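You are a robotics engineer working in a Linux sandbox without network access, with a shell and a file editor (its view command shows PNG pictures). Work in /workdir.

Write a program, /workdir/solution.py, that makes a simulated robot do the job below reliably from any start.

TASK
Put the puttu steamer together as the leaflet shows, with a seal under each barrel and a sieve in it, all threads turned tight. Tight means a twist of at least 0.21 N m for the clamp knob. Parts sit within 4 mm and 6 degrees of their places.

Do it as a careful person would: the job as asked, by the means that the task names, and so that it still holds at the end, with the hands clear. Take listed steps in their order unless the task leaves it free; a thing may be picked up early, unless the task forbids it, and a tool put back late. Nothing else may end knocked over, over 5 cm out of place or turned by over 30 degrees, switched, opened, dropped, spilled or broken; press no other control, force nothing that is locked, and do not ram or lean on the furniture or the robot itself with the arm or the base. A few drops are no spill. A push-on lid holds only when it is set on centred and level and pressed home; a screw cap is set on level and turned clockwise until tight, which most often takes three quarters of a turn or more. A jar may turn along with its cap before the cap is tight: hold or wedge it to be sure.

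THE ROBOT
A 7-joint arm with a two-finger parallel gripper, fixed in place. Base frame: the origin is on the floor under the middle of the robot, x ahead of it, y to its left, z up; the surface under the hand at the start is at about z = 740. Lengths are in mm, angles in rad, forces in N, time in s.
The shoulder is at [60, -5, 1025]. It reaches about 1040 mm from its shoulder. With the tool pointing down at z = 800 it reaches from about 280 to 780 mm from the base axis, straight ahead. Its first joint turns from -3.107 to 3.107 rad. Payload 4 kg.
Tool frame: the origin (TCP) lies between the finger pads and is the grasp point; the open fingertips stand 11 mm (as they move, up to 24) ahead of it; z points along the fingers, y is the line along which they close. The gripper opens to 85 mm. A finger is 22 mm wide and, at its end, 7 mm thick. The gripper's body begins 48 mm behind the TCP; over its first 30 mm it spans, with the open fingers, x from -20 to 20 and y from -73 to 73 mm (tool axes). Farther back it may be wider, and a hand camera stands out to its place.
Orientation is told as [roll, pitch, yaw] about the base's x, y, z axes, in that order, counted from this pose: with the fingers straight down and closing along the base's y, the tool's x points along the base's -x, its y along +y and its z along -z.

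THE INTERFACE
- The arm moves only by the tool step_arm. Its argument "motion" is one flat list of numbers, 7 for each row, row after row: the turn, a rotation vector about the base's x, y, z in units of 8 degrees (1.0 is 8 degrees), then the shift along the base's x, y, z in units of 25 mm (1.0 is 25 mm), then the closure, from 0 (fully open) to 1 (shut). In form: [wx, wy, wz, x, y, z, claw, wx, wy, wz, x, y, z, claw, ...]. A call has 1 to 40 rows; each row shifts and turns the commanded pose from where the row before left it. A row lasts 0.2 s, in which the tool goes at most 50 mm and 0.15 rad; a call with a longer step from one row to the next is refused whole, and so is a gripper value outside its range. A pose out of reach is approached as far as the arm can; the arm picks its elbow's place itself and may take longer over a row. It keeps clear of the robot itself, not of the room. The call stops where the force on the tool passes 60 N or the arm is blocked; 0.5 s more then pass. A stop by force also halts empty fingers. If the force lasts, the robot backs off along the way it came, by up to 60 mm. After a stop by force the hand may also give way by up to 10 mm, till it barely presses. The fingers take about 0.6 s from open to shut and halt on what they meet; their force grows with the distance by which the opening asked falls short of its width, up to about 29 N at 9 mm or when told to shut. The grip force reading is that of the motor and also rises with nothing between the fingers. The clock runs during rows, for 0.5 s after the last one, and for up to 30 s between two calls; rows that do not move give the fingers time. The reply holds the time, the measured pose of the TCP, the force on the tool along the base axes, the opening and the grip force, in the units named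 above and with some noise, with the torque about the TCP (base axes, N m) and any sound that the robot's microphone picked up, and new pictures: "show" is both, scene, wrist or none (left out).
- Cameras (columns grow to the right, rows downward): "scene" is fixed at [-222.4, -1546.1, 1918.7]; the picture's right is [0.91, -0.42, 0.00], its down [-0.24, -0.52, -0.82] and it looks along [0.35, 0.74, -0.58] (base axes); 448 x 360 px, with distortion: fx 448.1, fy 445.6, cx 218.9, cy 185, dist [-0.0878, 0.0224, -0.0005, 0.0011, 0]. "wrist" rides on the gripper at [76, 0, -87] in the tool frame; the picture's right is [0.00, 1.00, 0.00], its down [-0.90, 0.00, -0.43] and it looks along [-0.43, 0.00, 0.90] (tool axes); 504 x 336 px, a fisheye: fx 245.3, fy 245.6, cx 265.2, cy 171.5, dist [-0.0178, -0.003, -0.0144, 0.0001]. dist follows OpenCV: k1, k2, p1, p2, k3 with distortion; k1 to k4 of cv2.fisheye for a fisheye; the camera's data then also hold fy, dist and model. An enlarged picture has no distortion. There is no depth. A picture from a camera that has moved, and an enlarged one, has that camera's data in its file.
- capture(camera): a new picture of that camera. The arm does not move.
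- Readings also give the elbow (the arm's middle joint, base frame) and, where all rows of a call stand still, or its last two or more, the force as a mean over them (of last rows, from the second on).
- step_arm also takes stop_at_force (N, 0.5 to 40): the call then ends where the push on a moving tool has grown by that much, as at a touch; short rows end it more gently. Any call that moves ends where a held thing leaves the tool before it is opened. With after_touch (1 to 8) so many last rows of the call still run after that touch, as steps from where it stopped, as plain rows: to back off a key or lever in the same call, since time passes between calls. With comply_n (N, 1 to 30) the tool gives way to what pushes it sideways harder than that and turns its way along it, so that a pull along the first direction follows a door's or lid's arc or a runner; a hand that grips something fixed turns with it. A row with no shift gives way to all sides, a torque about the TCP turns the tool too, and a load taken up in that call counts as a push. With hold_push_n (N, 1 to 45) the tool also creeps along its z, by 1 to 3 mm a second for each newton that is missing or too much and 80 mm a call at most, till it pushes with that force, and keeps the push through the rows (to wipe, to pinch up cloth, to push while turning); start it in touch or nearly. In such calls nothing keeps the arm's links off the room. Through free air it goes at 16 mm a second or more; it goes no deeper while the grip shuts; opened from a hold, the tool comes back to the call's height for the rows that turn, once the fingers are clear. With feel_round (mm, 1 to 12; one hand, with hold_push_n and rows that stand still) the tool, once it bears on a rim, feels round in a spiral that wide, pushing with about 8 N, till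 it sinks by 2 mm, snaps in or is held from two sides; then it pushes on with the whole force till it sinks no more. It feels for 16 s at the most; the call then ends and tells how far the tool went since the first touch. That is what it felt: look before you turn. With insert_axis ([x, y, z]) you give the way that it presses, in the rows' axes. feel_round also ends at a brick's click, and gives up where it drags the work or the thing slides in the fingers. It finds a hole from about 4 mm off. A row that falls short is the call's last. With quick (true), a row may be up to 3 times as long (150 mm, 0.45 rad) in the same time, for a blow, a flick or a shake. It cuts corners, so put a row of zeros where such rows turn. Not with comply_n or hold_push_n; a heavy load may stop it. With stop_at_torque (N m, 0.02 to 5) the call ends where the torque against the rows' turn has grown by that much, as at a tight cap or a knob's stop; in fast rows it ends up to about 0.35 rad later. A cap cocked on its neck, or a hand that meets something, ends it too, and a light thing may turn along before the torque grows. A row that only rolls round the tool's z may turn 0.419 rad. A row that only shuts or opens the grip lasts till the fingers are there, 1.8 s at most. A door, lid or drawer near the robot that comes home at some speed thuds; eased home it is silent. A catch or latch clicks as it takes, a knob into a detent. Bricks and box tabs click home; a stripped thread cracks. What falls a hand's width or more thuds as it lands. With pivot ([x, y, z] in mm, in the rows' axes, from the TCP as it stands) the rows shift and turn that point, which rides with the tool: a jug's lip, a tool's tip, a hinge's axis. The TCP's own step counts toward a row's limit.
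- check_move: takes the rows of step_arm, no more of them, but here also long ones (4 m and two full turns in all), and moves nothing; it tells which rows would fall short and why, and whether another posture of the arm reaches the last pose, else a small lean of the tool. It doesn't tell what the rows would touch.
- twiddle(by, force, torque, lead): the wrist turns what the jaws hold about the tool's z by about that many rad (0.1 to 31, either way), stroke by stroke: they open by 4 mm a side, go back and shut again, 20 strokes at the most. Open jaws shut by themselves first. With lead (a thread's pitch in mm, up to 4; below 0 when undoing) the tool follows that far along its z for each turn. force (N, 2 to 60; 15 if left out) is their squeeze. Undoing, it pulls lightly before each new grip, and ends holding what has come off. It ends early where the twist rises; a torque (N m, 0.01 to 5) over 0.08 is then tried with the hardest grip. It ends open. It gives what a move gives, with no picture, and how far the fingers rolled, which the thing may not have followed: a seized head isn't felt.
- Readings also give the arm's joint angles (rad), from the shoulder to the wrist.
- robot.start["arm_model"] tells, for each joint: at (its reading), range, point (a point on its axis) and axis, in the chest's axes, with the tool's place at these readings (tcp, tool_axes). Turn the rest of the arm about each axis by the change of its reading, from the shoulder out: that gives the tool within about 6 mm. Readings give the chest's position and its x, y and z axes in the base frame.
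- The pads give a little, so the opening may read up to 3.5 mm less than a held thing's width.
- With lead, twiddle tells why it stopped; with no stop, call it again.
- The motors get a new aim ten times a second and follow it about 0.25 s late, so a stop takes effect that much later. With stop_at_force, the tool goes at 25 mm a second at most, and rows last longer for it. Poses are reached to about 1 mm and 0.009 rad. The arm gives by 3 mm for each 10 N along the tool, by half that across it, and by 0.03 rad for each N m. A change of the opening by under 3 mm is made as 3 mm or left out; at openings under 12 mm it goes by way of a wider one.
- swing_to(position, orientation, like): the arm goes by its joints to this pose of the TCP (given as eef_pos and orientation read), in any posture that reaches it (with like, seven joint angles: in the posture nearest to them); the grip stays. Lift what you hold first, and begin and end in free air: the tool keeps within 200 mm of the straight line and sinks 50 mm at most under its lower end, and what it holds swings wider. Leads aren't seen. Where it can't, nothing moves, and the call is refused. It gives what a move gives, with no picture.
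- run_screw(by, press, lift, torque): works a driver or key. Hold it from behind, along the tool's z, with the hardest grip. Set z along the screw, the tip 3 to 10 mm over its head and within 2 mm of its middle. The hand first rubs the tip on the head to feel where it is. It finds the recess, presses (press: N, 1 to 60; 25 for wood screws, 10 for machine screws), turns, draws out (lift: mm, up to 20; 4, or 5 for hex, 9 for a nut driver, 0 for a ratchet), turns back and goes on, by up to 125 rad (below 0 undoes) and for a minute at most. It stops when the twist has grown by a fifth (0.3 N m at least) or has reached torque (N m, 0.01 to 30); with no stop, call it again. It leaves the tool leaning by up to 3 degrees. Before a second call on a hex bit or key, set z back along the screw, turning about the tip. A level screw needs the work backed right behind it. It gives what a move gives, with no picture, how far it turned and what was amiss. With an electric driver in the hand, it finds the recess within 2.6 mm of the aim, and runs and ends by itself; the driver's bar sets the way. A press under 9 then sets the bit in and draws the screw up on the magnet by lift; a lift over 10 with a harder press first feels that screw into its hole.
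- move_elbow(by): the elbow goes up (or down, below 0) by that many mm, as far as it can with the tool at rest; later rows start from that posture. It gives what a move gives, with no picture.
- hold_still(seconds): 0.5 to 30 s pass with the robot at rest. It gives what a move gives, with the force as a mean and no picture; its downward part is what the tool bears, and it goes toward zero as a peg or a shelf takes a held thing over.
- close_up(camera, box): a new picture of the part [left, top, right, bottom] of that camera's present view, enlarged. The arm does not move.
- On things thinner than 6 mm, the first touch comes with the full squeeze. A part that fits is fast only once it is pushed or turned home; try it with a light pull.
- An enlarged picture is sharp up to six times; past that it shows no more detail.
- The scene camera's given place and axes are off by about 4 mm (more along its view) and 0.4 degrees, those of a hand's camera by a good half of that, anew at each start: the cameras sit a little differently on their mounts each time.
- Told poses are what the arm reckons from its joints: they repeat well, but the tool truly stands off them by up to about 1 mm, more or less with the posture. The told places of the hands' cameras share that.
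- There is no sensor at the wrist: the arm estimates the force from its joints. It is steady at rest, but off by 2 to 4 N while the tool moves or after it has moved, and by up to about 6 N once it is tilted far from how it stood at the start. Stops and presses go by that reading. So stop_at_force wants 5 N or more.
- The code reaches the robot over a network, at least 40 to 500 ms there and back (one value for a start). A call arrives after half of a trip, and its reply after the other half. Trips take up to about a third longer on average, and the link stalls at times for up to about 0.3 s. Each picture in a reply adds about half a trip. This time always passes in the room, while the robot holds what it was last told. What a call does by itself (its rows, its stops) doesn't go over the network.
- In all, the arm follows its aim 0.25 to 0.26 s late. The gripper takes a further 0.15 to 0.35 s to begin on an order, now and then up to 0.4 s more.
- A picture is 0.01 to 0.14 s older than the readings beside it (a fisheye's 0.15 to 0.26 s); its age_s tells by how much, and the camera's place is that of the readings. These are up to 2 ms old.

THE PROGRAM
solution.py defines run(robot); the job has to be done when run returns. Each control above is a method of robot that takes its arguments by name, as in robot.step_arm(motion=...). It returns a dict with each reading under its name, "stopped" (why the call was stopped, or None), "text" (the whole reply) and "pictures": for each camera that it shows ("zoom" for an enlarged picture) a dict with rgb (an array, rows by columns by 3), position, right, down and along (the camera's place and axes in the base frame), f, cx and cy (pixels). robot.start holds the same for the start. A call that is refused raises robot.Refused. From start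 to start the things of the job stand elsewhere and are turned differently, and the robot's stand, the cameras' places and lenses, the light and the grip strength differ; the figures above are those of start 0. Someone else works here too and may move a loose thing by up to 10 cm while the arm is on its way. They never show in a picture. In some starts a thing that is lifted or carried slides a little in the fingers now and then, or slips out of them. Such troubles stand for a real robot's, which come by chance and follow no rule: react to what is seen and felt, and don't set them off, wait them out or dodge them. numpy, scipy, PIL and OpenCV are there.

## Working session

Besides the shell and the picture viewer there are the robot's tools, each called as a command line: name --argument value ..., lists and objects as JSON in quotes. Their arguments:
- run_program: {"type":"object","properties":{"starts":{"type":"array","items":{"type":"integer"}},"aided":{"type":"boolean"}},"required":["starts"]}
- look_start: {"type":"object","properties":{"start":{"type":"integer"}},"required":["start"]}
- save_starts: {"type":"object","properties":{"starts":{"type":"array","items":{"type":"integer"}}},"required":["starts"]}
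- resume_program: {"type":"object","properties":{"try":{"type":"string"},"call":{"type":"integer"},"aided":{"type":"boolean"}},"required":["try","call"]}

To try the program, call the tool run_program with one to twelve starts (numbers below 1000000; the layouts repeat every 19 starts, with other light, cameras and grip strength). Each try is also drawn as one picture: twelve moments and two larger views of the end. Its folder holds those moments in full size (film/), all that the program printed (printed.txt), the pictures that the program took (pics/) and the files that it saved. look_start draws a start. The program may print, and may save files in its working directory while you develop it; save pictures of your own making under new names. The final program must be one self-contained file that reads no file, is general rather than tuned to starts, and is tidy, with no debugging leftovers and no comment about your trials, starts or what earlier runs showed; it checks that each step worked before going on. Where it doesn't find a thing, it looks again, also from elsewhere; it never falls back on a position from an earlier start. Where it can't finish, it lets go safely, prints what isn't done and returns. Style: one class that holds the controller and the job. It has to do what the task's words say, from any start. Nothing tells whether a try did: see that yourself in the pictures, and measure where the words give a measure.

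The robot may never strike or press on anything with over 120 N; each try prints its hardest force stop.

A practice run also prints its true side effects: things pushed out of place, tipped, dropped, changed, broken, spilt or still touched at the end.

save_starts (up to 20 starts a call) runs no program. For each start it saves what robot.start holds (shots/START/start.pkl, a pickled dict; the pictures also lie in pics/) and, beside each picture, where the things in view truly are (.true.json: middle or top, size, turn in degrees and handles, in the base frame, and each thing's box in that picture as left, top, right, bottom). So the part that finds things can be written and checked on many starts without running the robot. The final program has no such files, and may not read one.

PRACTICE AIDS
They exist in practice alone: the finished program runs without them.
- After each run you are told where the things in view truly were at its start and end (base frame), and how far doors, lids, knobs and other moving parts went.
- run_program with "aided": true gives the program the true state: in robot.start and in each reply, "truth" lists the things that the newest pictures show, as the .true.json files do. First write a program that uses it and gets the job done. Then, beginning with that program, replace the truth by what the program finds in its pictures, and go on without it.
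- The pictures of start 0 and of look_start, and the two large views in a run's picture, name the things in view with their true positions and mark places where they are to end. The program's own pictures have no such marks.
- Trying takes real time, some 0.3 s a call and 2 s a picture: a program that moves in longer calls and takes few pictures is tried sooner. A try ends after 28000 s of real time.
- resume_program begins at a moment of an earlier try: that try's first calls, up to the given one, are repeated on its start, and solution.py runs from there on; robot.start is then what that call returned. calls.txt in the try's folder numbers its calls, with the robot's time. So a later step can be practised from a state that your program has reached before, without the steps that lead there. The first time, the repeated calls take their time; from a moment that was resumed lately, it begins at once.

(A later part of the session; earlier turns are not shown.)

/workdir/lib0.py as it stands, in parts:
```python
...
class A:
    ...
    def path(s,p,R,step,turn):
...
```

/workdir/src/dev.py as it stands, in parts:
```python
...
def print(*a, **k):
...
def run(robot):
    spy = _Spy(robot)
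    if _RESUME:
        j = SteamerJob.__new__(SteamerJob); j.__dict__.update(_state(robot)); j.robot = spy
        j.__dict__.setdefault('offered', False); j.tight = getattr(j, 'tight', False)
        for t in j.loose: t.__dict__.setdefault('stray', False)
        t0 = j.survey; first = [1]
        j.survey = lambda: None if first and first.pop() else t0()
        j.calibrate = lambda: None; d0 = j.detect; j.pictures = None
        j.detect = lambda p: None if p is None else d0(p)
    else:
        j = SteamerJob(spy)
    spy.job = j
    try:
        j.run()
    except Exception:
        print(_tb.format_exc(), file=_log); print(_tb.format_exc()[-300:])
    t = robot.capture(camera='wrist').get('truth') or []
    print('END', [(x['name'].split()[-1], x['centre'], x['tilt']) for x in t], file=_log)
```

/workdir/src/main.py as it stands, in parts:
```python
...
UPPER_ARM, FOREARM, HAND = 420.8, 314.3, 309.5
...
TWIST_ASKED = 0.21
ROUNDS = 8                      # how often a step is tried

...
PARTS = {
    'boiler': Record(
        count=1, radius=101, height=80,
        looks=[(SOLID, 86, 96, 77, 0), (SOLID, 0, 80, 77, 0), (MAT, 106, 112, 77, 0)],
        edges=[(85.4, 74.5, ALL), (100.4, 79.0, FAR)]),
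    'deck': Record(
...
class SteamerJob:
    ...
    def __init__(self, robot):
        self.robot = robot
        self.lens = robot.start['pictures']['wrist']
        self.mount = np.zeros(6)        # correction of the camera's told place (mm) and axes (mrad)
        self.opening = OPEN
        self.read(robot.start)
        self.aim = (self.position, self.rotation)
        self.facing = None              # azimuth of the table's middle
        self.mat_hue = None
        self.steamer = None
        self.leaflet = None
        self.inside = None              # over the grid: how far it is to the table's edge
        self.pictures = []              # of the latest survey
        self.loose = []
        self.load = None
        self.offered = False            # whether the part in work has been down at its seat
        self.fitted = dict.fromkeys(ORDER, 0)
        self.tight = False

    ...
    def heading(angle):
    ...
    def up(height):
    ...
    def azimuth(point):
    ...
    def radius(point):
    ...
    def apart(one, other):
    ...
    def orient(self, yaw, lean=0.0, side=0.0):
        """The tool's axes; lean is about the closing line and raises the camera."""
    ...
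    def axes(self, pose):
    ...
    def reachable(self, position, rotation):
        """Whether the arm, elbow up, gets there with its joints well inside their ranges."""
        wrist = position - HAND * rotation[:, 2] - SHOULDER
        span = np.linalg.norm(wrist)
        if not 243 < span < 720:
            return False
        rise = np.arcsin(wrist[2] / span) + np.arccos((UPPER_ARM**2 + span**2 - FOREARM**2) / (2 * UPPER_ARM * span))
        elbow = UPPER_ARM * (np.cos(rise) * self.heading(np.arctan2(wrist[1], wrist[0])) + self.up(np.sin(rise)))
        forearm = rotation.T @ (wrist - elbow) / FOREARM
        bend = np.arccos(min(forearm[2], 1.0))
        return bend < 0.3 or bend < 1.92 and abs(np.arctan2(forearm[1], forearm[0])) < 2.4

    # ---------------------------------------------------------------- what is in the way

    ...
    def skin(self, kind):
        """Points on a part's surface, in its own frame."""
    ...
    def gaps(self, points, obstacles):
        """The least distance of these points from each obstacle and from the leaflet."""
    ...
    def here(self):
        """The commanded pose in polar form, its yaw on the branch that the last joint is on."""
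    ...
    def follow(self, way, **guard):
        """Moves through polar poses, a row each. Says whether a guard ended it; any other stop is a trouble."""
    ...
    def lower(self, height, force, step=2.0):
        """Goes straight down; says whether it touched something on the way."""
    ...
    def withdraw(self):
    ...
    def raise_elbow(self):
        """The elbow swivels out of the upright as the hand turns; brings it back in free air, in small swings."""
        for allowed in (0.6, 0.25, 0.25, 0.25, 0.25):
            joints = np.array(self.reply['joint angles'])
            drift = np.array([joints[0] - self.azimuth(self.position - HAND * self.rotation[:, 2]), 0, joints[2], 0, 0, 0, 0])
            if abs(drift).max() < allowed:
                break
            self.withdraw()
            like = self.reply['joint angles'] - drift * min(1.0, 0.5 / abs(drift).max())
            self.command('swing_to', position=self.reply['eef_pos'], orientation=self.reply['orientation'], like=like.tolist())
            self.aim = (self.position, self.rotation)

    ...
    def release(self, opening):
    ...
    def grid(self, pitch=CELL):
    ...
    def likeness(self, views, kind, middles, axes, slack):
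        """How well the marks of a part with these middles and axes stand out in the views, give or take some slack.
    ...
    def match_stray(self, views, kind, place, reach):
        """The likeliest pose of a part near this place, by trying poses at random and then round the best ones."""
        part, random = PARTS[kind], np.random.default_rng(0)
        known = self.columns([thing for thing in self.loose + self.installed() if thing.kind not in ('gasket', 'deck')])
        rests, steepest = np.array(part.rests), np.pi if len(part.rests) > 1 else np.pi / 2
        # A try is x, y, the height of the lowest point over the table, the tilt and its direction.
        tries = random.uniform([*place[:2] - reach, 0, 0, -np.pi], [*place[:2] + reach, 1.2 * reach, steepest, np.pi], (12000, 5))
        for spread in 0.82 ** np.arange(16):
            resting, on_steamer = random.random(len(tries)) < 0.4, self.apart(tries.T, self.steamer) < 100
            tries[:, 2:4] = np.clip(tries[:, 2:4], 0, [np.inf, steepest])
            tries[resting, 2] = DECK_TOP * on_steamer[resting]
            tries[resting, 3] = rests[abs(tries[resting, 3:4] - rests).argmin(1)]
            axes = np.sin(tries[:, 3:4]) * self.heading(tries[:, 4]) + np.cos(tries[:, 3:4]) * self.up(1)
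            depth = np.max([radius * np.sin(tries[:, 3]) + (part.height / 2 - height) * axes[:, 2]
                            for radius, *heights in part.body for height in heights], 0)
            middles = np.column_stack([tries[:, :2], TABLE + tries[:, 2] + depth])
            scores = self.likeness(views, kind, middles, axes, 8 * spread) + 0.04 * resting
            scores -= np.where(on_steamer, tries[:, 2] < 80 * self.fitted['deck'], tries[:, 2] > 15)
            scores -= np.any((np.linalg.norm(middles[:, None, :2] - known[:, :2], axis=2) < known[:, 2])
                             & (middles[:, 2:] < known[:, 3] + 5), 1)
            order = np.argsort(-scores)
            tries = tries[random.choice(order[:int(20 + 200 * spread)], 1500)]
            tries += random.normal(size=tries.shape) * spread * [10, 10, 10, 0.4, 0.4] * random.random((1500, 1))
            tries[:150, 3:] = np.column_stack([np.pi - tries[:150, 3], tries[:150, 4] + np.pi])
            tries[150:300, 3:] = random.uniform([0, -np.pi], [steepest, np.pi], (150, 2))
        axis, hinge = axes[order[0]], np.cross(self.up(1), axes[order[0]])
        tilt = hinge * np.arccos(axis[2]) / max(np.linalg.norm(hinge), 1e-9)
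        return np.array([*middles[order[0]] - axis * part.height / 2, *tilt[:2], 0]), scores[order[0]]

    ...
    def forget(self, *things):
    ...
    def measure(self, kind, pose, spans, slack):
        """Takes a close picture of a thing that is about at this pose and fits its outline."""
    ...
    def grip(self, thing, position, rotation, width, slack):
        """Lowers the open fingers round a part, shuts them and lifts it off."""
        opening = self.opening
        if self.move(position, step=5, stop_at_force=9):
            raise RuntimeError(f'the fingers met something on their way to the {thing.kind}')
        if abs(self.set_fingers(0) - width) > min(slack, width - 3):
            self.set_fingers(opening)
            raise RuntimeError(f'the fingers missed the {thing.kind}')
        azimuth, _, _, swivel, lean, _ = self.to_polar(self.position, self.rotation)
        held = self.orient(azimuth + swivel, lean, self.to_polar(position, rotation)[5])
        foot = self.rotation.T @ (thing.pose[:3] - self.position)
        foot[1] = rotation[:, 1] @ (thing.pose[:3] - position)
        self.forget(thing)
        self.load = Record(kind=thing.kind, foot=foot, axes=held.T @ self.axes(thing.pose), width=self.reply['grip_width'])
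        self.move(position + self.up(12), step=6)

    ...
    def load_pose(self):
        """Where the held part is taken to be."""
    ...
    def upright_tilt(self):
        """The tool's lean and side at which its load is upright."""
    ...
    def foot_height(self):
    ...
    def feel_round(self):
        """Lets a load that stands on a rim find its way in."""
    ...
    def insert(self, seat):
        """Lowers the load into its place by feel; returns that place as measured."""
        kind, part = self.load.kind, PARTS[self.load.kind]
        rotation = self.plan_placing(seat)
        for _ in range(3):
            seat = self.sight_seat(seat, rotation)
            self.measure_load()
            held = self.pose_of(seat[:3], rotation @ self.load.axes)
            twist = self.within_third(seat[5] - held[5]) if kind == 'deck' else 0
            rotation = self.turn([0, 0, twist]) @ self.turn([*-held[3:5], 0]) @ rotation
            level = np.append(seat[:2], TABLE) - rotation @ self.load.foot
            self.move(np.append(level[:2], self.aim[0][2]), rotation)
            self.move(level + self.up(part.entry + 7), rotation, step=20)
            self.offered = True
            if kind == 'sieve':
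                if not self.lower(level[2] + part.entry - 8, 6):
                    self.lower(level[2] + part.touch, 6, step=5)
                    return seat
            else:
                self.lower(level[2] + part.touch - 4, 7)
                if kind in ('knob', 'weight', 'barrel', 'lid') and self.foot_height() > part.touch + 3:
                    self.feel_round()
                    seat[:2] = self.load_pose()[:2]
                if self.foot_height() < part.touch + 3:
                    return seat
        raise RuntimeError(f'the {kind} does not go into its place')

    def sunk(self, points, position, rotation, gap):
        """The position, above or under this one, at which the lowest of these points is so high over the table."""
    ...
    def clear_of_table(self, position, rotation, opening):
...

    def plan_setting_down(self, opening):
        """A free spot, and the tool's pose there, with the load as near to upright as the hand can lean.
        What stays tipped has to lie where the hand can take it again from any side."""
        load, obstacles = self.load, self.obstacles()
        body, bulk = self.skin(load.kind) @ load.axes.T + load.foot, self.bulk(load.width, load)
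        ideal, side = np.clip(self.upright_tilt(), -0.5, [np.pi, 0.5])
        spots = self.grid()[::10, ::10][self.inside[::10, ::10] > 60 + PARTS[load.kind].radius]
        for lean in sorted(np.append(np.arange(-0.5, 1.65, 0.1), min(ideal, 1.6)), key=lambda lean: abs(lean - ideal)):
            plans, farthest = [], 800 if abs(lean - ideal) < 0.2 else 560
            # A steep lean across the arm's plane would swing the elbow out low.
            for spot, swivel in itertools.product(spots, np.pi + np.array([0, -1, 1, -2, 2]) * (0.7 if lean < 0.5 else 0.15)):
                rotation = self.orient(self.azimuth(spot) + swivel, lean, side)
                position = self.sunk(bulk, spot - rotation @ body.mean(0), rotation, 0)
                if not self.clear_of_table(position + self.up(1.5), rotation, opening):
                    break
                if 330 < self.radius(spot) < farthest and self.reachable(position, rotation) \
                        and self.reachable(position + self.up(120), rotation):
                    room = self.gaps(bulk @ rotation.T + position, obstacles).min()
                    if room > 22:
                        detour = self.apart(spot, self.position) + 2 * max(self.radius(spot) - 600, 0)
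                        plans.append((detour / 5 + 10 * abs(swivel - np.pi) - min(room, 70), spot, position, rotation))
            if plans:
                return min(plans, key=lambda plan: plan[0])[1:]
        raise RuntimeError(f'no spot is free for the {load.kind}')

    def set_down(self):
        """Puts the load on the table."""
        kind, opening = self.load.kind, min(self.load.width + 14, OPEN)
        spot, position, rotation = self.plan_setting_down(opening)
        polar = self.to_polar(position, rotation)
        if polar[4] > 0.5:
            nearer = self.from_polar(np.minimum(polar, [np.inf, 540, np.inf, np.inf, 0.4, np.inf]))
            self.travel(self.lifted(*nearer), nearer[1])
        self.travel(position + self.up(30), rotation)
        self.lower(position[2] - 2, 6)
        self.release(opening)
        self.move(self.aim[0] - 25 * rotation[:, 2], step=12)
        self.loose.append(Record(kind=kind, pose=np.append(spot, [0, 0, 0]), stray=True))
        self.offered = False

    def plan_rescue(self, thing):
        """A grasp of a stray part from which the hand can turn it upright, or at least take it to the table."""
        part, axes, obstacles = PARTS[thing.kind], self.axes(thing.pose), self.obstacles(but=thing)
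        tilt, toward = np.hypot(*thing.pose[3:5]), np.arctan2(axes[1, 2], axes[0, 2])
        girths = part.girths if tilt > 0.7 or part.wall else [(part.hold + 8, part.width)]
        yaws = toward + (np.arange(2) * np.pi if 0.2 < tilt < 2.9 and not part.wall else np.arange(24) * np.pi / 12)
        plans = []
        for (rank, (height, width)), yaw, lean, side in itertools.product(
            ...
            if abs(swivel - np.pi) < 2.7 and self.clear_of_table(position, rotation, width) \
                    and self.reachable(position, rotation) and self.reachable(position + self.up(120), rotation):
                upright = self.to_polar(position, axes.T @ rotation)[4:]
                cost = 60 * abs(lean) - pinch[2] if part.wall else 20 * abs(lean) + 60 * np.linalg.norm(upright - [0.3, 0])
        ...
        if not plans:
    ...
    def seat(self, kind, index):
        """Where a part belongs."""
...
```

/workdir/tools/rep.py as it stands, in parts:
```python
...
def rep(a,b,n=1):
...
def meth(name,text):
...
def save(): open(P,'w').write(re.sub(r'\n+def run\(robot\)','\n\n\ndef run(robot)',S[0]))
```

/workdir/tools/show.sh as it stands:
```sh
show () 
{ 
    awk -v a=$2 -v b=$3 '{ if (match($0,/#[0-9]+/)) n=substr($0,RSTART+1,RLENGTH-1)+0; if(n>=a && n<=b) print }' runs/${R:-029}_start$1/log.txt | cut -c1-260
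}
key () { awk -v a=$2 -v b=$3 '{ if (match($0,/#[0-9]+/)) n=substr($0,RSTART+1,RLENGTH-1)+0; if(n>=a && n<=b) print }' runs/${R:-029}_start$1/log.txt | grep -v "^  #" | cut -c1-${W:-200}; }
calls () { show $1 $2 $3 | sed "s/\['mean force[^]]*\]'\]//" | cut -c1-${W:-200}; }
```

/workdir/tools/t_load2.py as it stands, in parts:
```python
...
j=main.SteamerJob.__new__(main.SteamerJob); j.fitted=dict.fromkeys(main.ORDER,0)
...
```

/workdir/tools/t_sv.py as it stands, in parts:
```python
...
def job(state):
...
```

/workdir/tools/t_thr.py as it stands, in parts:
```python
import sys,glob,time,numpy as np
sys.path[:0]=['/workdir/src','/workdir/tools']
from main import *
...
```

```bash
cd /workdir; . tools/show.sh; R=035; W=260; calls 1 184 200; grep -h "feel_round" runs/03[0-5]_start*/log.txt runs/02[6-9]_start*/log.txt | cut -c1-250 | head -30; ls runs | head -100 | tr '\n' ' '
```

```text
  #184 t361.6 rows4  p[384.9, -294.2, 779.4] F[-0.2, -1.3, -0.3] T-0.05 w29.5 j7 0.251 e[282, -151, 1349] 
PLAN_PLACING #184 t361.6 [ 3.4 -0. ]
  #185 t365.3 rows15  p[425.3, -118.6, 894.9] F[-1.7, -1.9, -2.1] T0.05 w29.5 j7 0.319 e[207, -41, 1417] 
FIT 020_sight_seat_stud #186 share 0.58 at [ 436.4 -119.9  740. ] d [-1.12 -0.54  0.  ] [0. 0. 0.] 
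FIT 021_measure_load_knob #187 share 0.80 at [ 425.66 -118.98  867.05] d [ 0.1  -0.32  2.25] [0. 0. 0.] err [ 0.66 -0.98 -0.95]
  #188 t366.9 rows3  p[436.0, -119.4, 894.6] F[-0.5, 0.3, -0.9] T0.08 w29.5 j7 0.314 e[215, -42, 1414] 
  #189 t368.2 rows3  p[436.0, -119.5, 878.3] F[-1.3, -0.3, -0.4] T0.13 w29.5 j7 0.318 e[226, -45, 1409] 
  #190 t370.4 rows11 {'stop_at_force': 7} p[436.2, -120.0, 869.1] F[-1.3, -0.6, 0.8] T0.04 w29.5 j7 0.321 e[232, -47, 1406] ['stopped in row 8: the force on the tool changed by as much as was asked; the commanded pose now lies on the ro']
  #191 t380.4 rows5 {'hold_push_n': 7, 'feel_round': 3, 'insert_axis': [0, 0, -1]} p[432.5, -111.5, 862.8] F[-9.4, -2.8, 8.9] T0.13 w29.5 j7 0.291 e[235, -44, 1405] ['mean force: [-1.58, -0.81, 6.34]', 'the tool went since the first touch: [-3.4, 8.3, -0.2]']
INSERT #191 t380.4 ('knob', np.float64(94.9), array([0., 0.]))
  #192 t381.8 rows1  p[432.5, -111.5, 862.8] F[-0.8, -1.6, -0.1] T0.17 w42.8 j7 0.291 e[235, -44, 1405] 
  #193 t383.0 rows3  p[436.5, -111.6, 860.1] F[-1.0, -1.4, -0.3] T0.1 w42.5 j7 0.295 e[237, -45, 1404] 
  #194 t385.3 rows7  p[437.2, -111.7, 860.2] F[-0.5, 0.3, 0.0] T0.05 w42.5 j7 1.393 e[220, -331, 1230] 
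  #195 t386.7 rows1  p[435.3, -112.1, 860.3] F[-4.3, -0.8, 0.1] T0.02 w30.0 j7 1.391 e[221, -330, 1231] 
  #196 t391.5 rows21  p[439.1, -112.2, 859.5] F[3.3, -1.0, -0.2] T0.05 w30.0 j7 -2.52 e[229, -74, 1403] 
  #197 t393.1 rows1  p[439.2, -112.3, 859.5] F[-1.6, -0.8, 0.0] T0.01 w42.0 j7 -2.524 e[230, -74, 1403] 
  #198 t394.3 rows3  p[429.9, -110.8, 863.2] F[-1.2, -1.0, -1.0] T-0.06 w42.0 j7 -2.524 e[223, -71, 1406] 
  #199 t399.3 rows14  p[430.3, -111.2, 863.5] F[-0.1, -1.2, -0.4] T0.0 w42.0 j7 1.309 e[227, -351, 1187] 
  #200 t401.0 rows1  p[431.8, -110.1, 864.0] F[1.5, 0.3, -0.1] T0.02 w29.5 j7 1.307 e[228, -350, 1187] 
  #83 t183.1 rows5 {'hold_push_n': 7, 'feel_round': 3, 'insert_axis': [0, 0, -1]} p[437.0, -65.5, 863.3] F[-6.1, 2.6, 7.7] T0.07 w29.0 j7 0.173 e[238, -7, 1406] ['mean force: [0.69, -0.37, 8.08]', 'the tool went since the first touch: [1.8, 3.8, -0.2
  #191 t380.4 rows5 {'hold_push_n': 7, 'feel_round': 3, 'insert_axis': [0, 0, -1]} p[432.5, -111.5, 862.8] F[-9.4, -2.8, 8.9] T0.13 w29.5 j7 0.291 e[235, -44, 1405] ['mean force: [-1.58, -0.81, 6.34]', 'the tool went since the first touch: [-3.4, 8.3
  #616 t1092.1 rows5 {'hold_push_n': 7, 'feel_round': 3, 'insert_axis': [0, 0, -1]} p[427.9, -171.9, 978.1] F[0.3, 1.8, 0.4] T-0.01 w51.5 j7 0.0 e1427 ['mean force: [-0.02, 0.73, 5.94]', 'the tool went since the first touch: [2.5, -1.4, -7.9]', 'stop
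  #681 t1269.1 rows5 {'hold_push_n': 7, 'feel_round': 3, 'insert_axis': [0, 0, -1]} p[497.4, -176.2, 1013.4] F[-0.2, 2.4, 6.8] T0.07 w16.0 j7 0.103 e1429 ['mean force: [-1.03, 0.68, 7.13]', 'the tool went since the first touch: [0.9, -1.3, -1.0]']
  #188 t453.8 rows5 {'hold_push_n': 7, 'feel_round': 3, 'insert_axis': [0, 0, -1]} p[506.4, -70.9, 863.6] F[2.0, -0.7, 1.9] T0.02 w29.4 j7 -0.206 e1378 ['mean force: [-0.35, -0.44, 6.62]', 'the tool went since the first touch: [-0.9, 0.2, -6.2]', 'st
  #88 t188.9 rows5 {'hold_push_n': 7, 'feel_round': 3, 'insert_axis': [0, 0, -1]} p[436.0, -70.2, 863.8] F[-0.3, -0.1, 1.1] T0.06 w29.0 j7 0.072 e1407 ['mean force: [-1.24, 0.45, 6.64]', 'the tool went since the first touch: [-0.5, -0.8, -6.5]', 'sto
  #106 t208.9 rows5 {'hold_push_n': 7, 'feel_round': 3, 'insert_axis': [0, 0, -1]} p[222.7, -323.2, 863.1] F[1.2, 1.6, 1.3] T0.1 w29.1 j7 0.218 e1413 ['mean force: [0.19, 2.46, 5.76]', 'the tool went since the first touch: [-1.0, -0.4, -6.2]', 'stopp
002_start1 003_start4 004_start4 005_start4 006_start4 007_start4 008_start4 009_start4 010_start4 011_start4 012_start4 013_start4 014_start4 015_start4 016_start4 017_start0 017_start1 017_start10 017_start11 017_start12 017_start15 017_start17 017_start18 017_start2 017_start3 017_start6 017_start9 018_start2 018_start4 019_start10 019_start17 019_start2 019_start4 020_start10 020_start17 020_start2 020_start4 021_start4 022_start4 023_start10 024_start10 024_start17 024_start2 024_start4 025_start17 026_start4 027_start0 027_start1 027_start11 027_start12 027_start13 027_start14 027_start3 027_start5 027_start6 027_start7 027_start8 027_start9 028_start0 028_start10 028_start16 028_start3 028_start7 028_start9 029_start0 029_start13 029_start14 029_start15 029_start16 029_start18 029_start2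 029_start4 029_start5 029_start6 029_start8 029_start9 030_start5 031_start13 032_start9 033_start6 034_start0 034_start1 034_start11 034_start2 034_start3 034_start4 034_start7 034_start8 035_start0 035_start1 035_start11 035_start2 035_start3 035_start4 035_start7 035_start8 
```

```bash
cd /workdir; cat tools/mont.py | head -30; python3 tools/mont.py v/a.png runs/035_start1/fits/019*.jpg runs/035_start1/fits/020*.jpg runs/035_start1/fits/021*.jpg runs/035_start1/fits/022*.jpg 2>&1 | tail -2
```

```text
import sys, cv2, numpy as np
def mont(files,out,cols=2,scale=1.0):
    ims=[cv2.imread(f) if isinstance(f,str) else f for f in files]
    ims=[cv2.resize(i,None,fx=scale,fy=scale,interpolation=cv2.INTER_CUBIC) for i in ims]
    h=max(i.shape[0] for i in ims); w=max(i.shape[1] for i in ims)
    rows=(len(ims)+cols-1)//cols
    M=np.zeros((rows*h,cols*w,3),np.uint8)
    for k,i in enumerate(ims):
        M[(k//cols)*h:(k//cols)*h+i.shape[0],(k%cols)*w:(k%cols)*w+i.shape[1]]=i
    cv2.imwrite(out,M)
if __name__=='__main__':
    mont(sys.argv[4:],sys.argv[1],int(sys.argv[2]),float(sys.argv[3]))
                                  ~~~^^^^^^^^^^^^^
ValueError: invalid literal for int() with base 10: 'runs/035_start1/fits/019_pick_knob.jpg'
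```

```bash
cd /workdir; python3 tools/mont.py v/a.png 2 1 runs/035_start1/fits/019*.jpg runs/035_start1/fits/020*.jpg runs/035_start1/fits/021*.jpg runs/035_start1/fits/022*.jpg; grep -h "FIT.*measure_load_knob.*err" runs/02[7-9]_start*/log.txt runs/03*/log.txt | sed 's/.* at //' | cut -c1-150 | head -40
```

```text
[507.06 -19.5  890.4 ] d [1.1  1.72 0.  ] [0. 0. 0.] err [1.06 1.5  2.4 ]
[ 438.81 -118.97  890.1 ] d [ 1.25 -0.62  0.  ] [0. 0. 0.] err [ 0.81 -0.97  0.1 ]
[ 506.94 -167.16  889.8 ] d [0.15 0.11 0.  ] [0. 0. 0.] err [-0.06  0.84 -0.2 ]
[ 346.68 -510.79  889.8 ] d [0.32 0.32 0.  ] [0. 0. 0.] err [ 0.68 -0.79 -0.2 ]
[506.61 -20.66 889.7 ] d [1.39 1.07 0.  ] [0. 0. 0.] err [ 0.61  0.34 -0.3 ]
[ 483.25 -373.79  890.5 ] d [0.06 0.04 0.  ] [0. 0. 0.] err [-0.75  0.21 -0.5 ]
[556.95 -22.11 890.9 ] d [0.22 0.57 0.  ] [0. 0. 0.] err [-0.05 -0.11 -0.1 ]
[ 275.05 -513.26  890.  ] d [ 0.1  -0.56  0.  ] [0. 0. 0.] err [ 0.05 -1.26 -0.  ]
[ 337.04 -167.47  889.7 ] d [0.32 0.39 0.  ] [0. 0. 0.] err [0.04 0.53 0.7 ]
[ 505.83 -265.48  889.4 ] d [ 0.39 -0.36  0.  ] [0. 0. 0.] err [-1.17  0.52  0.4 ]
[337.81 -21.12 890.1 ] d [-0.02 -0.67  0.  ] [0. 0. 0.] err [ 0.81 -1.12  0.1 ]
[ 504.61 -217.66  889.6 ] d [-0.76  0.04  0.  ] [0. 0. 0.] err [-0.39 -0.66 -0.4 ]
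[493.25 -20.53 867.55] d [-0.26 -0.02  2.14] [0. 0. 0.] err [-0.75  0.47 -0.45]
[496.05 -20.97 867.89] d [0.73 0.16 2.69] [0. 0. 0.] err [ 0.05  0.03 -0.11]
[ 376.3  -115.51  867.53] d [ 0.7  -0.28  2.43] [0. 0. 0.] err [-0.7  -0.51 -0.47]
[ 543.79 -213.55  868.05] d [-0.11 -0.21  2.15] [0. 0. 0.] err [-0.21 -0.55 -0.95]
[ 320.76 -350.44  868.44] d [-0.47 -0.67  3.44] [0. 0. 0.] err [-2.24  0.56  0.44]
[ 508.65 -400.95  869.19] d [-0.5  -0.28  3.99] [0. 0. 0.] err [-1.35  0.05  1.19]
[ 494.82 -215.03  867.57] d [-0.14 -0.56  2.47] [0. 0. 0.] err [-0.18 -1.03 -0.43]
[ 495.18 -259.93  866.55] d [-0.74  0.    1.85] [0. 0. 0.] err [-0.82  0.07 -1.45]
[ 406.37 -367.04  868.31] d [-0.17 -0.64  3.41] [0. 0. 0.] err [ 0.37 -0.04  0.31]
[ 595.35 -163.56  868.22] d [-0.34  0.54  2.72] [0. 0. 0.] err [-0.65  0.44 -0.78]
[ 270.67 -502.21  868.17] d [ 0.04 -0.24  2.77] [0. 0. 0.] err [-0.33 -0.21 -0.83]
[ 495.02 -116.08  867.87] d [-0.24 -0.66  2.77] [0. 0. 0.] err [ 0.02 -1.08 -0.13]
[495.42  73.05 868.08] d [ 0.28 -0.8   3.18] [0. 0. 0.] err [ 0.42 -0.95  0.08]
[ 495.82 -213.53  867.54] d [-0.77 -0.64  2.84] [0. 0. 0.] err [-0.18 -0.53 -0.46]
[ 495.35 -211.88  866.87] d [-0.55  0.09  1.97] [0. 0. 0.] err [-0.65  0.12 -1.13]
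[ 496.5  -163.38  868.46] d [0.53 0.1  3.06] [0. 0. 0.] err [-0.5   0.62  0.46]
[ 271.83 -502.    868.41] d [-0.29 -0.67  3.21] [0. 0. 0.] err [-0.17 -0.    0.41]
[ 494.53 -115.62  866.83] d [ 0.08 -0.55  2.63] [0. 0. 0.] err [ 0.53 -0.62 -0.17]
[ 425.66 -118.98  867.05] d [ 0.1  -0.32  2.25] [0. 0. 0.] err [ 0.66 -0.98 -0.95]
[ 495.35 -162.19  867.43] d [0.18 0.36 2.53] [0. 0. 0.] err [-0.65  0.81 -0.57]
[ 593.74 -163.48  866.47] d [-0.37  0.03  2.17] [0. 0. 0.] err [-0.26  0.52 -0.53]
[ 327.83 -162.52  867.22] d [0.23 0.63 2.42] [0. 0. 0.] err [-0.17  0.48 -0.78]
[ 494.62 -262.3   867.56] d [0.17 0.34 2.17] [0. 0. 0.] err [-0.38 -0.3  -0.44]
[ 493.54 -115.97  868.37] d [-0.47 -0.57  3.07] [0. 0. 0.] err [-0.46 -0.97  0.37]
```

View /workdir/v/a.png

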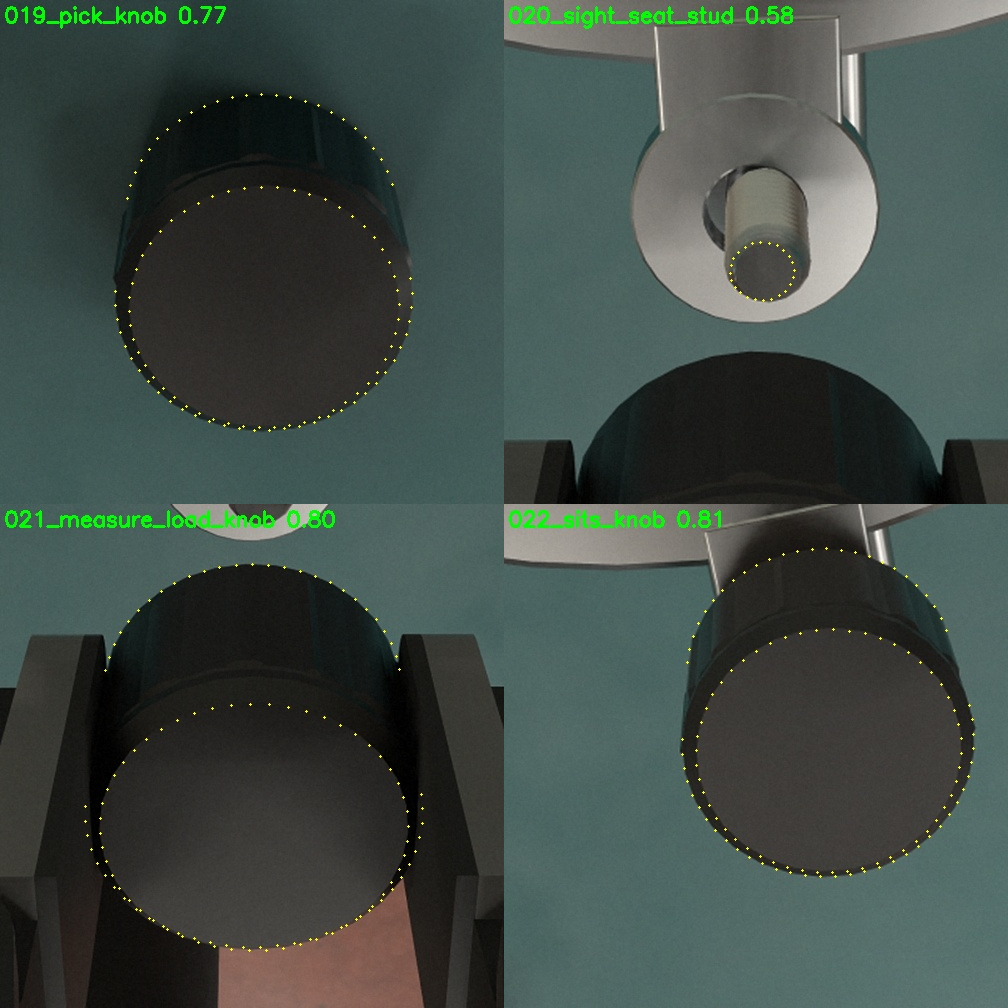

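```bash
cd /workdir; cp src/main.py src/main_v5.py; cat > /tmp/e1.py <<'EOF'
import sys; sys.path.insert(0,'/workdir/tools')
from rep import *
rep("""        bend = np.arccos(min(forearm[2], 1.0))
        return bend < 0.3 or bend < 1.92 and abs(np.arctan2(forearm[1], forearm[0])) < 2.4
""","""        bend = np.arccos(min(forearm[2], 1.0))
        in_plane = rotation[:, 1] @ self.heading(self.azimuth(position) - np.pi / 2) > 0.998
        return bend < (1.3 if in_plane else 0.3) or bend < 1.92 and abs(np.arctan2(forearm[1], forearm[0])) < 2.4
""")
meth('feel_round','''
    def work_in(self, seat):
        """Lets a load that has caught on a rim find its way in, by a light push or else by feeling round."""
        kind = self.load.kind
        for feeling in ({}, {'feel_round': 3}):
            if self.foot_height() > PARTS[kind].touch + 3:
                self.follow([self.here()] * 8, hold_push_n=7, insert_axis=[0, 0, -1], **feeling)
        pose, share, _ = self.measure(kind, self.load_pose(), [10, 10, 0, 0, 0, 0], [5, 5, 0, 0, 0, 0])
        seat[:2] = (pose if share > 0.4 else self.load_pose())[:2]
''')
rep("""                    self.feel_round()
                    seat[:2] = self.load_pose()[:2]
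""","""                    self.work_in(seat)
""")
meth('plan_setting_down','''
    def plan_setting_down(self, opening):
        """A free spot, and the tool's pose there, at which the load will stand. If the hand cannot lean so far, it
        is to lie with its top end away from the arm, so that the next grasp can stand it up."""
        load, part, obstacles = self.load, PARTS[self.load.kind], self.obstacles()
        body, bulk = self.skin(load.kind) @ load.axes.T + load.foot, self.bulk(load.width, load)
        (ideal, side), tipping = self.upright_tilt(), np.arctan(2 * part.radius / part.height) - 0.2
        misfits = {lean: abs(lean - ideal) for lean in np.clip([ideal, *np.arange(-0.5, 1.65, 0.1)], -0.5, 1.6)}
        spots = self.grid()[::10, ::10][self.inside[::10, ::10] > 60 + part.radius]
        for lean in sorted(misfits, key=lambda lean: misfits[lean] if misfits[lean] < tipping else 2 + abs(misfits[lean] - np.pi / 2)):
            plans, stands = [], misfits[lean] < tipping
            # A steep lean across the arm's plane would swing the elbow out low.
            for spot, swivel in itertools.product(spots, np.pi + 0.75 * np.arange(-3, 4) if lean < 0.5 else [np.pi]):
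                rotation = self.orient(self.azimuth(spot) + swivel, lean, np.clip(side, -0.5, 0.5))
                position = self.sunk(bulk, spot - rotation @ body.mean(0), rotation, 0)
                if not self.clear_of_table(position + self.up(1.5), rotation, opening):
                    break
                if 330 < self.radius(spot) < (800 if stands else 560) and self.reachable(position, rotation) \\
                        and self.reachable(position + self.up(150), rotation):
                    room = self.gaps(bulk @ rotation.T + position, obstacles).min()
                    outward = (rotation @ load.axes[:, 2]) @ self.heading(self.azimuth(spot)) * (not stands)
                    detour = self.apart(spot, self.position) + 2 * max(self.radius(spot) - 600, 0)
                    if room > 22:
                        cost = detour / 5 + 10 * abs(swivel - np.pi) - min(room, 70) - 100 * outward
                        plans.append((cost, spot, position, rotation))
            if plans:
                return min(plans, key=lambda plan: plan[0])[1:]
        raise RuntimeError(f'no spot is free for the {load.kind}')
''')
rep("""        self.lower(position[2] - 2, 6)
        self.release(opening)
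""","""        self.lower(position[2] - 2, 6)
        self.pointing = rotation @ self.load.axes[:, 2] * [1, 1, 0]
        self.release(opening)
""")
rep("""        self.offered = False            # whether the part in work has been down at its seat
""","""        self.offered = False            # whether the part in work has been down at its seat
        self.pointing = np.zeros(3)     # where its top end pointed when it was laid on the table
""")
rep("scores = self.likeness(views, kind, middles, axes, 8 * spread) + 0.04 * resting","scores = self.likeness(views, kind, middles, axes, 8 * spread) + 0.04 * resting + 0.08 * axes @ self.pointing")
rep("""        self.forget(thing)
        self.load = Record(""","""        self.forget(thing)
        self.pointing = np.zeros(3)
        self.load = Record(""")
rep("and self.reachable(position, rotation) and self.reachable(position + self.up(120), rotation):\n                upright","and self.reachable(position, rotation) and self.reachable(position + self.up(200), rotation):\n                upright")
rep("""        for allowed in (0.6, 0.25, 0.25, 0.25, 0.25):
            joints = np.array(self.reply['joint angles'])
            drift = np.array([joints[0] - self.azimuth(self.position - HAND * self.rotation[:, 2]), 0, joints[2], 0, 0, 0, 0])
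            if abs(drift).max() < allowed:
                break
            self.withdraw()
""","""        before = np.inf
        for allowed in (0.6, 0.25, 0.25, 0.25, 0.25):
            joints = np.array(self.reply['joint angles'])
            drift = np.array([joints[0] - self.azimuth(self.position - HAND * self.rotation[:, 2]), 0, joints[2], 0, 0, 0, 0])
            if not allowed < abs(drift).max() < before - 0.05:
                break
            before = abs(drift).max()
            self.withdraw()
""")
rep("ROUNDS = 8 ","ROUNDS = 10")
save()
EOF
python3 /tmp/e1.py; sed -i "s/j.__dict__.setdefault('offered', False);/j.__dict__.setdefault('offered', False); j.__dict__.setdefault('pointing', np.zeros(3));/" src/dev.py; cat tools/t_sv.py; cat tools/t_thr.py; . tools/show.sh; R=035; W=220; key 2 100 330 | head -70
```

```text
import sys,pickle,glob,numpy as np,cv2
sys.path[:0]=['/workdir/src','/workdir/tools']
import main
from mont import mont
def load(f): return pickle.load(open(f,'rb'))
def job(state):
    j=main.SteamerJob.__new__(main.SteamerJob); j.__dict__.update(state); return j
if __name__=='__main__':
    ims=[]
    for f in sys.argv[1:]:
        d=load(f); j=job(d['state'])
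        row=[]
        for sw,lean,p,tr,pos,R in d['views']:
            c=j.project(p,np.array(d['target'],float)[None])[0]
            im=cv2.getRectSubPix(p['rgb'][:,:,::-1].copy(),(150,150),tuple(map(float,c)))
            row.append(cv2.resize(im,None,fx=2,fy=2,interpolation=cv2.INTER_CUBIC))
        ims+=(row+[np.zeros_like(row[0])]*5)[:5]
    mont(ims,'/workdir/v/a.png',5,1)
import sys,glob,time,numpy as np
sys.path[:0]=['/workdir/src','/workdir/tools']
from main import *
from t_sv import load,job
from t_stray import N
from concurrent.futures import ProcessPoolExecutor
np.set_printoptions(precision=0,suppress=True,linewidth=200)
def one(f):
    d=load(f); j=job(d['state']); kind=f.split('_')[-1][:-4]
    V=[v for v in d['views'] if v[1]!=0.44 or len(d['views'])<4]; tgt=np.array(d['target'],float)
    views=[(v[2],j.shades(v[2])) for v in V]
    if not d.get('keep'): j.loose=[x for x in j.loose if np.hypot(*(x.pose[:2]-tgt[:2]))>25]
    pose,s=j.match_stray(views,kind,tgt,d.get('reach',PARTS[kind].height/2+PARTS[kind].radius+25))
    mid=pose[:3]+j.axes(pose)[:,2]*PARTS[kind].height/2
    tr=[t for v in d['views'] for t in v[3] if N.get(t['name'])==kind]
    t=min(tr,key=lambda t:np.linalg.norm(t['centre']-mid)) if tr else None
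    e=f"err {mid-t['centre']} /{t['tilt']}" if t and np.linalg.norm(t['centre']-mid)<60 else ''
    return f"{f[5:]:40s} n{len(V)} s {s:.2f} {mid} tilt {np.degrees(np.hypot(*pose[3:5])):.0f} {e}"
if __name__=='__main__':
    fs=[f for a in sys.argv[1:] for f in sorted(glob.glob(a))]; fs.sort(key=lambda f:f.split('_')[-1])
    with ProcessPoolExecutor(4) as ex:
        for t in ex.map(one,fs): print(t)
DETECT #103 t212.5 (None, array([ 304.57, -403.48,  740.  ,    0.  ,    0.  ,    2.35]), [], [('sea', 324, -139), ('sea', 531, 59), ('sea', 224, -181), ('lid', -29, -564), ('lid', 121, -819), ('lid', -51, -771), ('sie', 
SUSPECTS #103 t212.5 [array([ 143.75, -316.25,  740.  ])]
MATCH_STRAY #111 t234.3 ('knob', 4, 'score 0.42', array([ 125.3 , -322.53,  755.01]), 90, [])
FIT 018_locate_deck_deck #113 share 0.60 at [ 304.38 -403.19  824.  ] d [-0.19  0.29  0.  ] [0.   0.   0.07] err [0.54 0.24 0.  ]
PLAN_RESCUE #113 t240.9 ('knob', array([ -1.37, 324.87, 771.18,   3.32,   0.2 ,  -0.  ]), 30)
PRINT the fingers met something on their way to the knob
DETECT #134 t284.8 (None, array([ 304.38, -403.19,  740.  ,    0.  ,    0.  ,    2.35]), [], [('sea', 324, -139), ('sea', 531, 59), ('sea', 224, -181), ('lid', -29, -564), ('lid', 121, -821), ('lid', -54, -771), ('sie', 
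SUSPECTS #134 t284.8 [array([ 141.25, -316.25,  740.  ])]
MATCH_STRAY #142 t307.1 ('knob', 4, 'score 0.45', array([ 124.81, -322.95,  755.01]), 90, [])
FIT 019_locate_deck_deck #144 share 0.55 at [ 304.2  -403.37  824.  ] d [-0.18 -0.17  0.  ] [ 0.    0.   -0.02] err [0.36 0.06 0.  ]
PLAN_RESCUE #144 t313.7 ('knob', array([ -1.37, 325.16, 771.18,   3.3 ,   0.2 ,   0.  ]), 30)
PRINT the fingers met something on their way to the knob
DETECT #165 t357.3 (None, array([ 304.2 , -403.37,  740.  ,    0.  ,    0.  ,    2.35]), [], [('sea', 324, -139), ('sea', 531, 59), ('sea', 224, -181), ('lid', -29, -564), ('lid', 121, -819), ('lid', -54, -771), ('sie', 
SUSPECTS #165 t357.3 [array([ 141.25, -316.25,  740.  ])]
ELBOW #171 t372.4 [68.9, -85.0, 1436.9] [165.9, -289.2, 906.9] [-1.401, 0.208, -0.206, 2.145, 0.059, 0.791, 1.932] None
MATCH_STRAY #175 t382.7 ('knob', 4, 'score 0.45', array([ 133.51, -317.84,  755.01]), 90, [])
ELBOW #177 t387.2 [98.9, -78.9, 1436.1] [101.9, -305.2, 908.0] [-1.047, 0.204, 0.463, 2.157, -0.127, 0.805, -1.834] None
ELBOW #179 t390.4 [76.1, -82.1, 1436.9] [102.1, -305.2, 907.8] [-1.311, 0.197, 0.15, 2.15, -0.042, 0.798, -1.937] None
FIT 020_locate_deck_deck #181 share 0.55 at [ 304.17 -403.35  824.  ] d [-0.03  0.02  0.  ] [ 0.    0.   -0.05] err [0.33 0.07 0.  ]
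PLAN_RESCUE #181 t395.7 ('knob', array([ -1.34, 321.95, 771.18,   3.17,   0.2 ,   0.  ]), 30)
PRINT the fingers met something on their way to the knob
ELBOW #194 t422.0 [2.0, 47.8, 1439.0] [384.7, -58.8, 1114.6] [-0.771, -0.171, -0.469, 1.805, -0.113, 1.216, 0.143] None
ELBOW #196 t425.4 [-5.2, 17.8, 1440.1] [384.3, -58.9, 1115.1] [-0.356, -0.159, -0.141, 1.813, -0.031, 1.211, 0.042] None
DETECT #206 t445.8 (None, array([ 304.17, -403.35,  740.  ,    0.  ,    0.  ,    2.35]), [], [('sea', 324, -139), ('sea', 531, 59), ('sea', 221, -181), ('lid', -29, -564), ('lid', 121, -819), ('lid', -54, -771), ('sie', 
SUSPECTS #206 t445.8 [array([ 141.25, -316.25,  740.  ])]
MATCH_STRAY #214 t467.4 ('knob', 4, 'score 0.41', array([ 135.71, -316.95,  755.01]), 90, [])
ELBOW #216 t471.9 [107.0, -81.1, 1435.1] [103.1, -306.2, 906.4] [-0.976, 0.218, 0.543, 2.157, -0.152, 0.806, -1.813] None
ELBOW #218 t475.2 [76.9, -85.1, 1436.9] [102.9, -306.6, 906.7] [-1.309, 0.204, 0.147, 2.145, -0.038, 0.798, -1.948] None
FIT 021_locate_deck_deck #220 share 0.54 at [ 304.17 -403.39  824.  ] d [ 0.01 -0.04  0.  ] [0.   0.   0.05] err [0.34 0.04 0.  ]
PLAN_RESCUE #220 t480.4 ('knob', array([ -1.34, 321.62, 771.18,   3.26,   0.2 ,   0.  ]), 30)
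PRINT the fingers met something on their way to the knob
ELBOW #233 t506.9 [0.1, 39.9, 1438.9] [385.0, -58.6, 1115.2] [-0.675, -0.166, -0.391, 1.806, -0.099, 1.215, 0.126] None
ELBOW #235 t510.3 [-6.9, 10.0, 1440.1] [384.9, -58.6, 1115.3] [-0.227, -0.161, -0.033, 1.817, -0.012, 1.21, 0.021] None
ELBOW #245 t530.7 [50.9, -157.1, 1415.0] [-93.7, -578.1, 1108.5] [-1.593, 0.379, 0.37, 1.299, -0.194, 1.052, 0.134] None
ELBOW #247 t533.6 [27.0, -150.0, 1417.0] [-93.2, -578.1, 1108.4] [-1.751, 0.37, 0.126, 1.292, -0.065, 1.042, 0.044] None
DETECT #249 t536.7 (None, array([ 304.17, -403.39,  740.  ,    0.  ,    0.  ,    2.35]), [], [('sea', 324, -139), ('sea', 531, 59), ('sea', 224, -181), ('lid', -29, -564), ('lid', 121, -819), ('lid', -54, -771), ('sie', 
SUSPECTS #249 t536.7 [array([ 141.25, -316.25,  740.  ])]
ELBOW #255 t551.8 [71.9, -86.0, 1437.0] [168.6, -289.2, 906.7] [-1.374, 0.209, -0.183, 2.143, 0.054, 0.791, 1.934] None
MATCH_STRAY #259 t562.1 ('knob', 4, 'score 0.43', array([ 135.8 , -316.7 ,  758.78]), 94, [])
ELBOW #261 t566.6 [102.9, -79.0, 1436.0] [104.3, -305.9, 907.1] [-1.005, 0.208, 0.497, 2.162, -0.134, 0.796, -1.831] None
ELBOW #263 t569.9 [77.0, -81.9, 1437.1] [104.5, -305.9, 907.2] [-1.304, 0.197, 0.145, 2.152, -0.035, 0.789, -1.948] None
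FIT 022_locate_deck_deck #265 share 0.54 at [ 304.32 -403.26  824.  ] d [0.14 0.13 0.  ] [ 0.    0.   -0.05] err [0.48 0.16 0.  ]
PLAN_RESCUE #265 t575.2 ('knob', array([ -1.34, 321.37, 774.87,   3.18,   0.2 ,   0.  ]), 30)
PRINT the fingers met something on their way to the knob
ELBOW #278 t602.2 [3.8, 47.0, 1439.1] [384.7, -59.2, 1115.8] [-0.78, -0.168, -0.471, 1.799, -0.12, 1.225, 0.148] None
ELBOW #280 t605.5 [-2.9, 19.9, 1440.1] [384.5, -59.3, 1116.1] [-0.396, -0.155, -0.166, 1.806, -0.045, 1.22, 0.056] None
DETECT #290 t626.0 (None, array([ 304.32, -403.26,  740.  ,    0.  ,    0.  ,    2.35]), [], [('sea', 324, -139), ('sea', 531, 59), ('sea', 221, -181), ('lid', -29, -564), ('lid', 121, -821), ('lid', -54, -771), ('sie', 
SUSPECTS #290 t626.0 [array([ 141.25, -316.25,  740.  ])]
MATCH_STRAY #298 t647.8 ('knob', 4, 'score 0.42', array([ 122.81, -323.16,  755.01]), 90, [])
ELBOW #300 t652.4 [103.8, -80.1, 1436.0] [104.5, -307.7, 907.8] [-1.002, 0.209, 0.497, 2.155, -0.129, 0.799, -1.838] None
ELBOW #302 t655.7 [75.1, -83.9, 1437.1] [104.3, -307.5, 907.3] [-1.328, 0.201, 0.112, 2.147, -0.019, 0.789, -1.967] None
FIT 023_locate_deck_deck #304 share 0.56 at [ 304.36 -403.35  824.  ] d [ 0.04 -0.09  0.  ] [0. 0. 0.] err [0.52 0.07 0.  ]
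PLAN_RESCUE #304 t660.9 ('knob', array([ -1.38, 325.04, 771.18,   3.37,   0.2 ,  -0.  ]), 30)
PRINT the fingers met something on their way to the knob
ELBOW #317 t687.9 [3.0, 47.9, 1438.7] [384.6, -59.7, 1115.6] [-0.778, -0.171, -0.469, 1.805, -0.119, 1.22, 0.15] None
ELBOW #319 t691.3 [-4.8, 17.9, 1440.0] [384.5, -59.5, 1115.6] [-0.353, -0.159, -0.133, 1.812, -0.035, 1.213, 0.047] None
DETECT #329 t711.8 (None, array([ 304.36, -403.35,  740.  ,    0.  ,    0.  ,    2.35]), [], [('sea', 324, -139), ('sea', 531, 59), ('sea', 224, -181), ('lid', -29, -564), ('lid', 121, -819), ('lid', -54, -771), ('sie', 
SUSPECTS #329 t711.8 [array([ 141.25, -316.25,  740.  ])]
```

```bash
cd /workdir; cat tools/t_stray.py; python3 - <<'EOF'
import sys; sys.path[:0]=['/workdir/src','/workdir/tools']
from t_sv import *
d=load('runs/035_start2/stray_111_knob.pkl'); j=job(d['state'])
print([(t.kind,t.pose[:3].round()) for t in j.loose if np.hypot(*(t.pose[:2]-d['target'][:2]))<120], d['target'])
EOF
python3 tools/t_sv.py runs/035_start2/stray_111_knob.pkl runs/035_start2/stray_298_knob.pkl; grep -E "NEWPLACE|END" runs/035_start2/log.txt | cut -c1-600
```

```text
import sys,pickle,glob,time,numpy as np,cv2
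sys.path[:0]=['/workdir/src','/workdir/tools']
import main
from main import *
from mont import mont
from t_sv import load,job
from concurrent.futures import ProcessPoolExecutor
np.set_printoptions(precision=1,suppress=True,linewidth=200)
N={'nozzle seal':'seal','boiler gasket':'gasket','barrel sieve':'sieve','clamp knob':'knob','puttu barrel':'barrel','nozzle deck':'deck','vent weight':'weight','barrel lid':'lid'}
def draw(j,p,kind,pose,size=150):
    im=cv2.resize(p['rgb'][:,:,::-1].copy(),None,fx=2,fy=2,interpolation=cv2.INTER_CUBIC); ax=j.axes(pose)
    ring=j.heading(np.arange(24)*np.pi/12)
    P=np.vstack([r*ring+j.up(h) for s,r,a,b,e in PARTS[kind].marks for h in (a,b)])@ax.T+pose[:3]
    for q in j.project(p,P): cv2.circle(im,tuple(np.clip(2*q+.5,-999,9999).round().astype(int).tolist()),0,(0,255,255),1)
    c=2*j.project(p,(pose[:3]+ax[:,2]*PARTS[kind].height/2)[None])[0]
    k=2 if kind in('gasket','deck') else 1
    return cv2.resize(cv2.getRectSubPix(im,(2*size*k,2*size*k),tuple(map(float,np.clip(c,0,[1007,671])))),(2*size,2*size),interpolation=cv2.INTER_AREA)
def one(f):
    d=load(f); j=job(d['state']); kind=f.split('_')[-1][:-4]; t0=time.time()
    V=[v for v in d['views'] if v[1]!=0.44 or len(d['views'])<4]
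    tr=[t for v in d['views'] for t in v[3] if N.get(t['name'])==kind]; tgt=np.array(d['target'],float)
    t=min(tr,key=lambda t:np.hypot(*(t['centre'][:2]-tgt[:2])))
    views=[(v[2],j.shades(v[2])) for v in V]
    if not d.get('keep'): j.loose=[x for x in j.loose if np.hypot(*(x.pose[:2]-t['centre'][:2]))>10]
    pose,s=j.match_stray(views,kind,tgt,d.get('reach',PARTS[kind].height/2+PARTS[kind].radius+25)); dt=time.time()-t0
    mid=pose[:3]+j.axes(pose)[:,2]*PARTS[kind].height/2
    oth=' '.join(f"{k[:3]} {j.match_stray(views,k,tgt,70)[1]:.2f}" for k in ORDER if k!=kind) if '-o' in sys.argv else ''
    txt=f"{f[5:]:38s} n{len(V)} s {s:.2f} err {mid-t['centre']} tilt {np.degrees(np.hypot(*pose[3:5])):.0f}/{t['tilt']} {dt:.1f}s {oth}"
    return txt,[draw(j,v[0],kind,pose) for v in views[:2]]
if __name__=='__main__':
    fs=[f for a in sys.argv[1:] if a!='-o' for f in sorted(glob.glob(a))]; fs.sort(key=lambda f:f.split('_')[-1])
    with ProcessPoolExecutor(2) as ex: out=list(ex.map(one,fs))
    for t,_ in out: print(t)
    mont([i for _,ims in out for i in ims],'/workdir/v/a.png',8,.75)
[('knob', array([ 111., -329.,  740.]))] [ 141.25 -316.25  740.  ]
END [('gasket', [303.0, -403.0, 819.0], 0), ('deck', [317.0, -400.0, 839.0], 0), ('weight', [510.0, -378.0, 756.0], 0), ('seal', [220.0, -182.0, 744.0], 0), ('barrel', [742.0, -275.0, 808.0], 0), ('sieve', [-90.0, -651.0, 792.0], 0), ('lid', [-31.0, -563.0, 756.0], 0), ('seal', [321.0, -139.0, 744.0], 0), ('barrel', [683.0, -39.0, 808.0], 0), ('sieve', [74.0, -443.0, 792.0], 0), ('lid', [120.0, -819.0, 756.0], 0), ('seal', [530.0, 56.0, 744.0], 0), ('barrel', [648.0, -382.0, 808.0], 0), ('sieve', [238.0, -758.0, 792.0], 0), ('lid', [-56.0, -771.0, 756.0], 0), ('knob', [-116.0, -533.0, 751.0], 
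```

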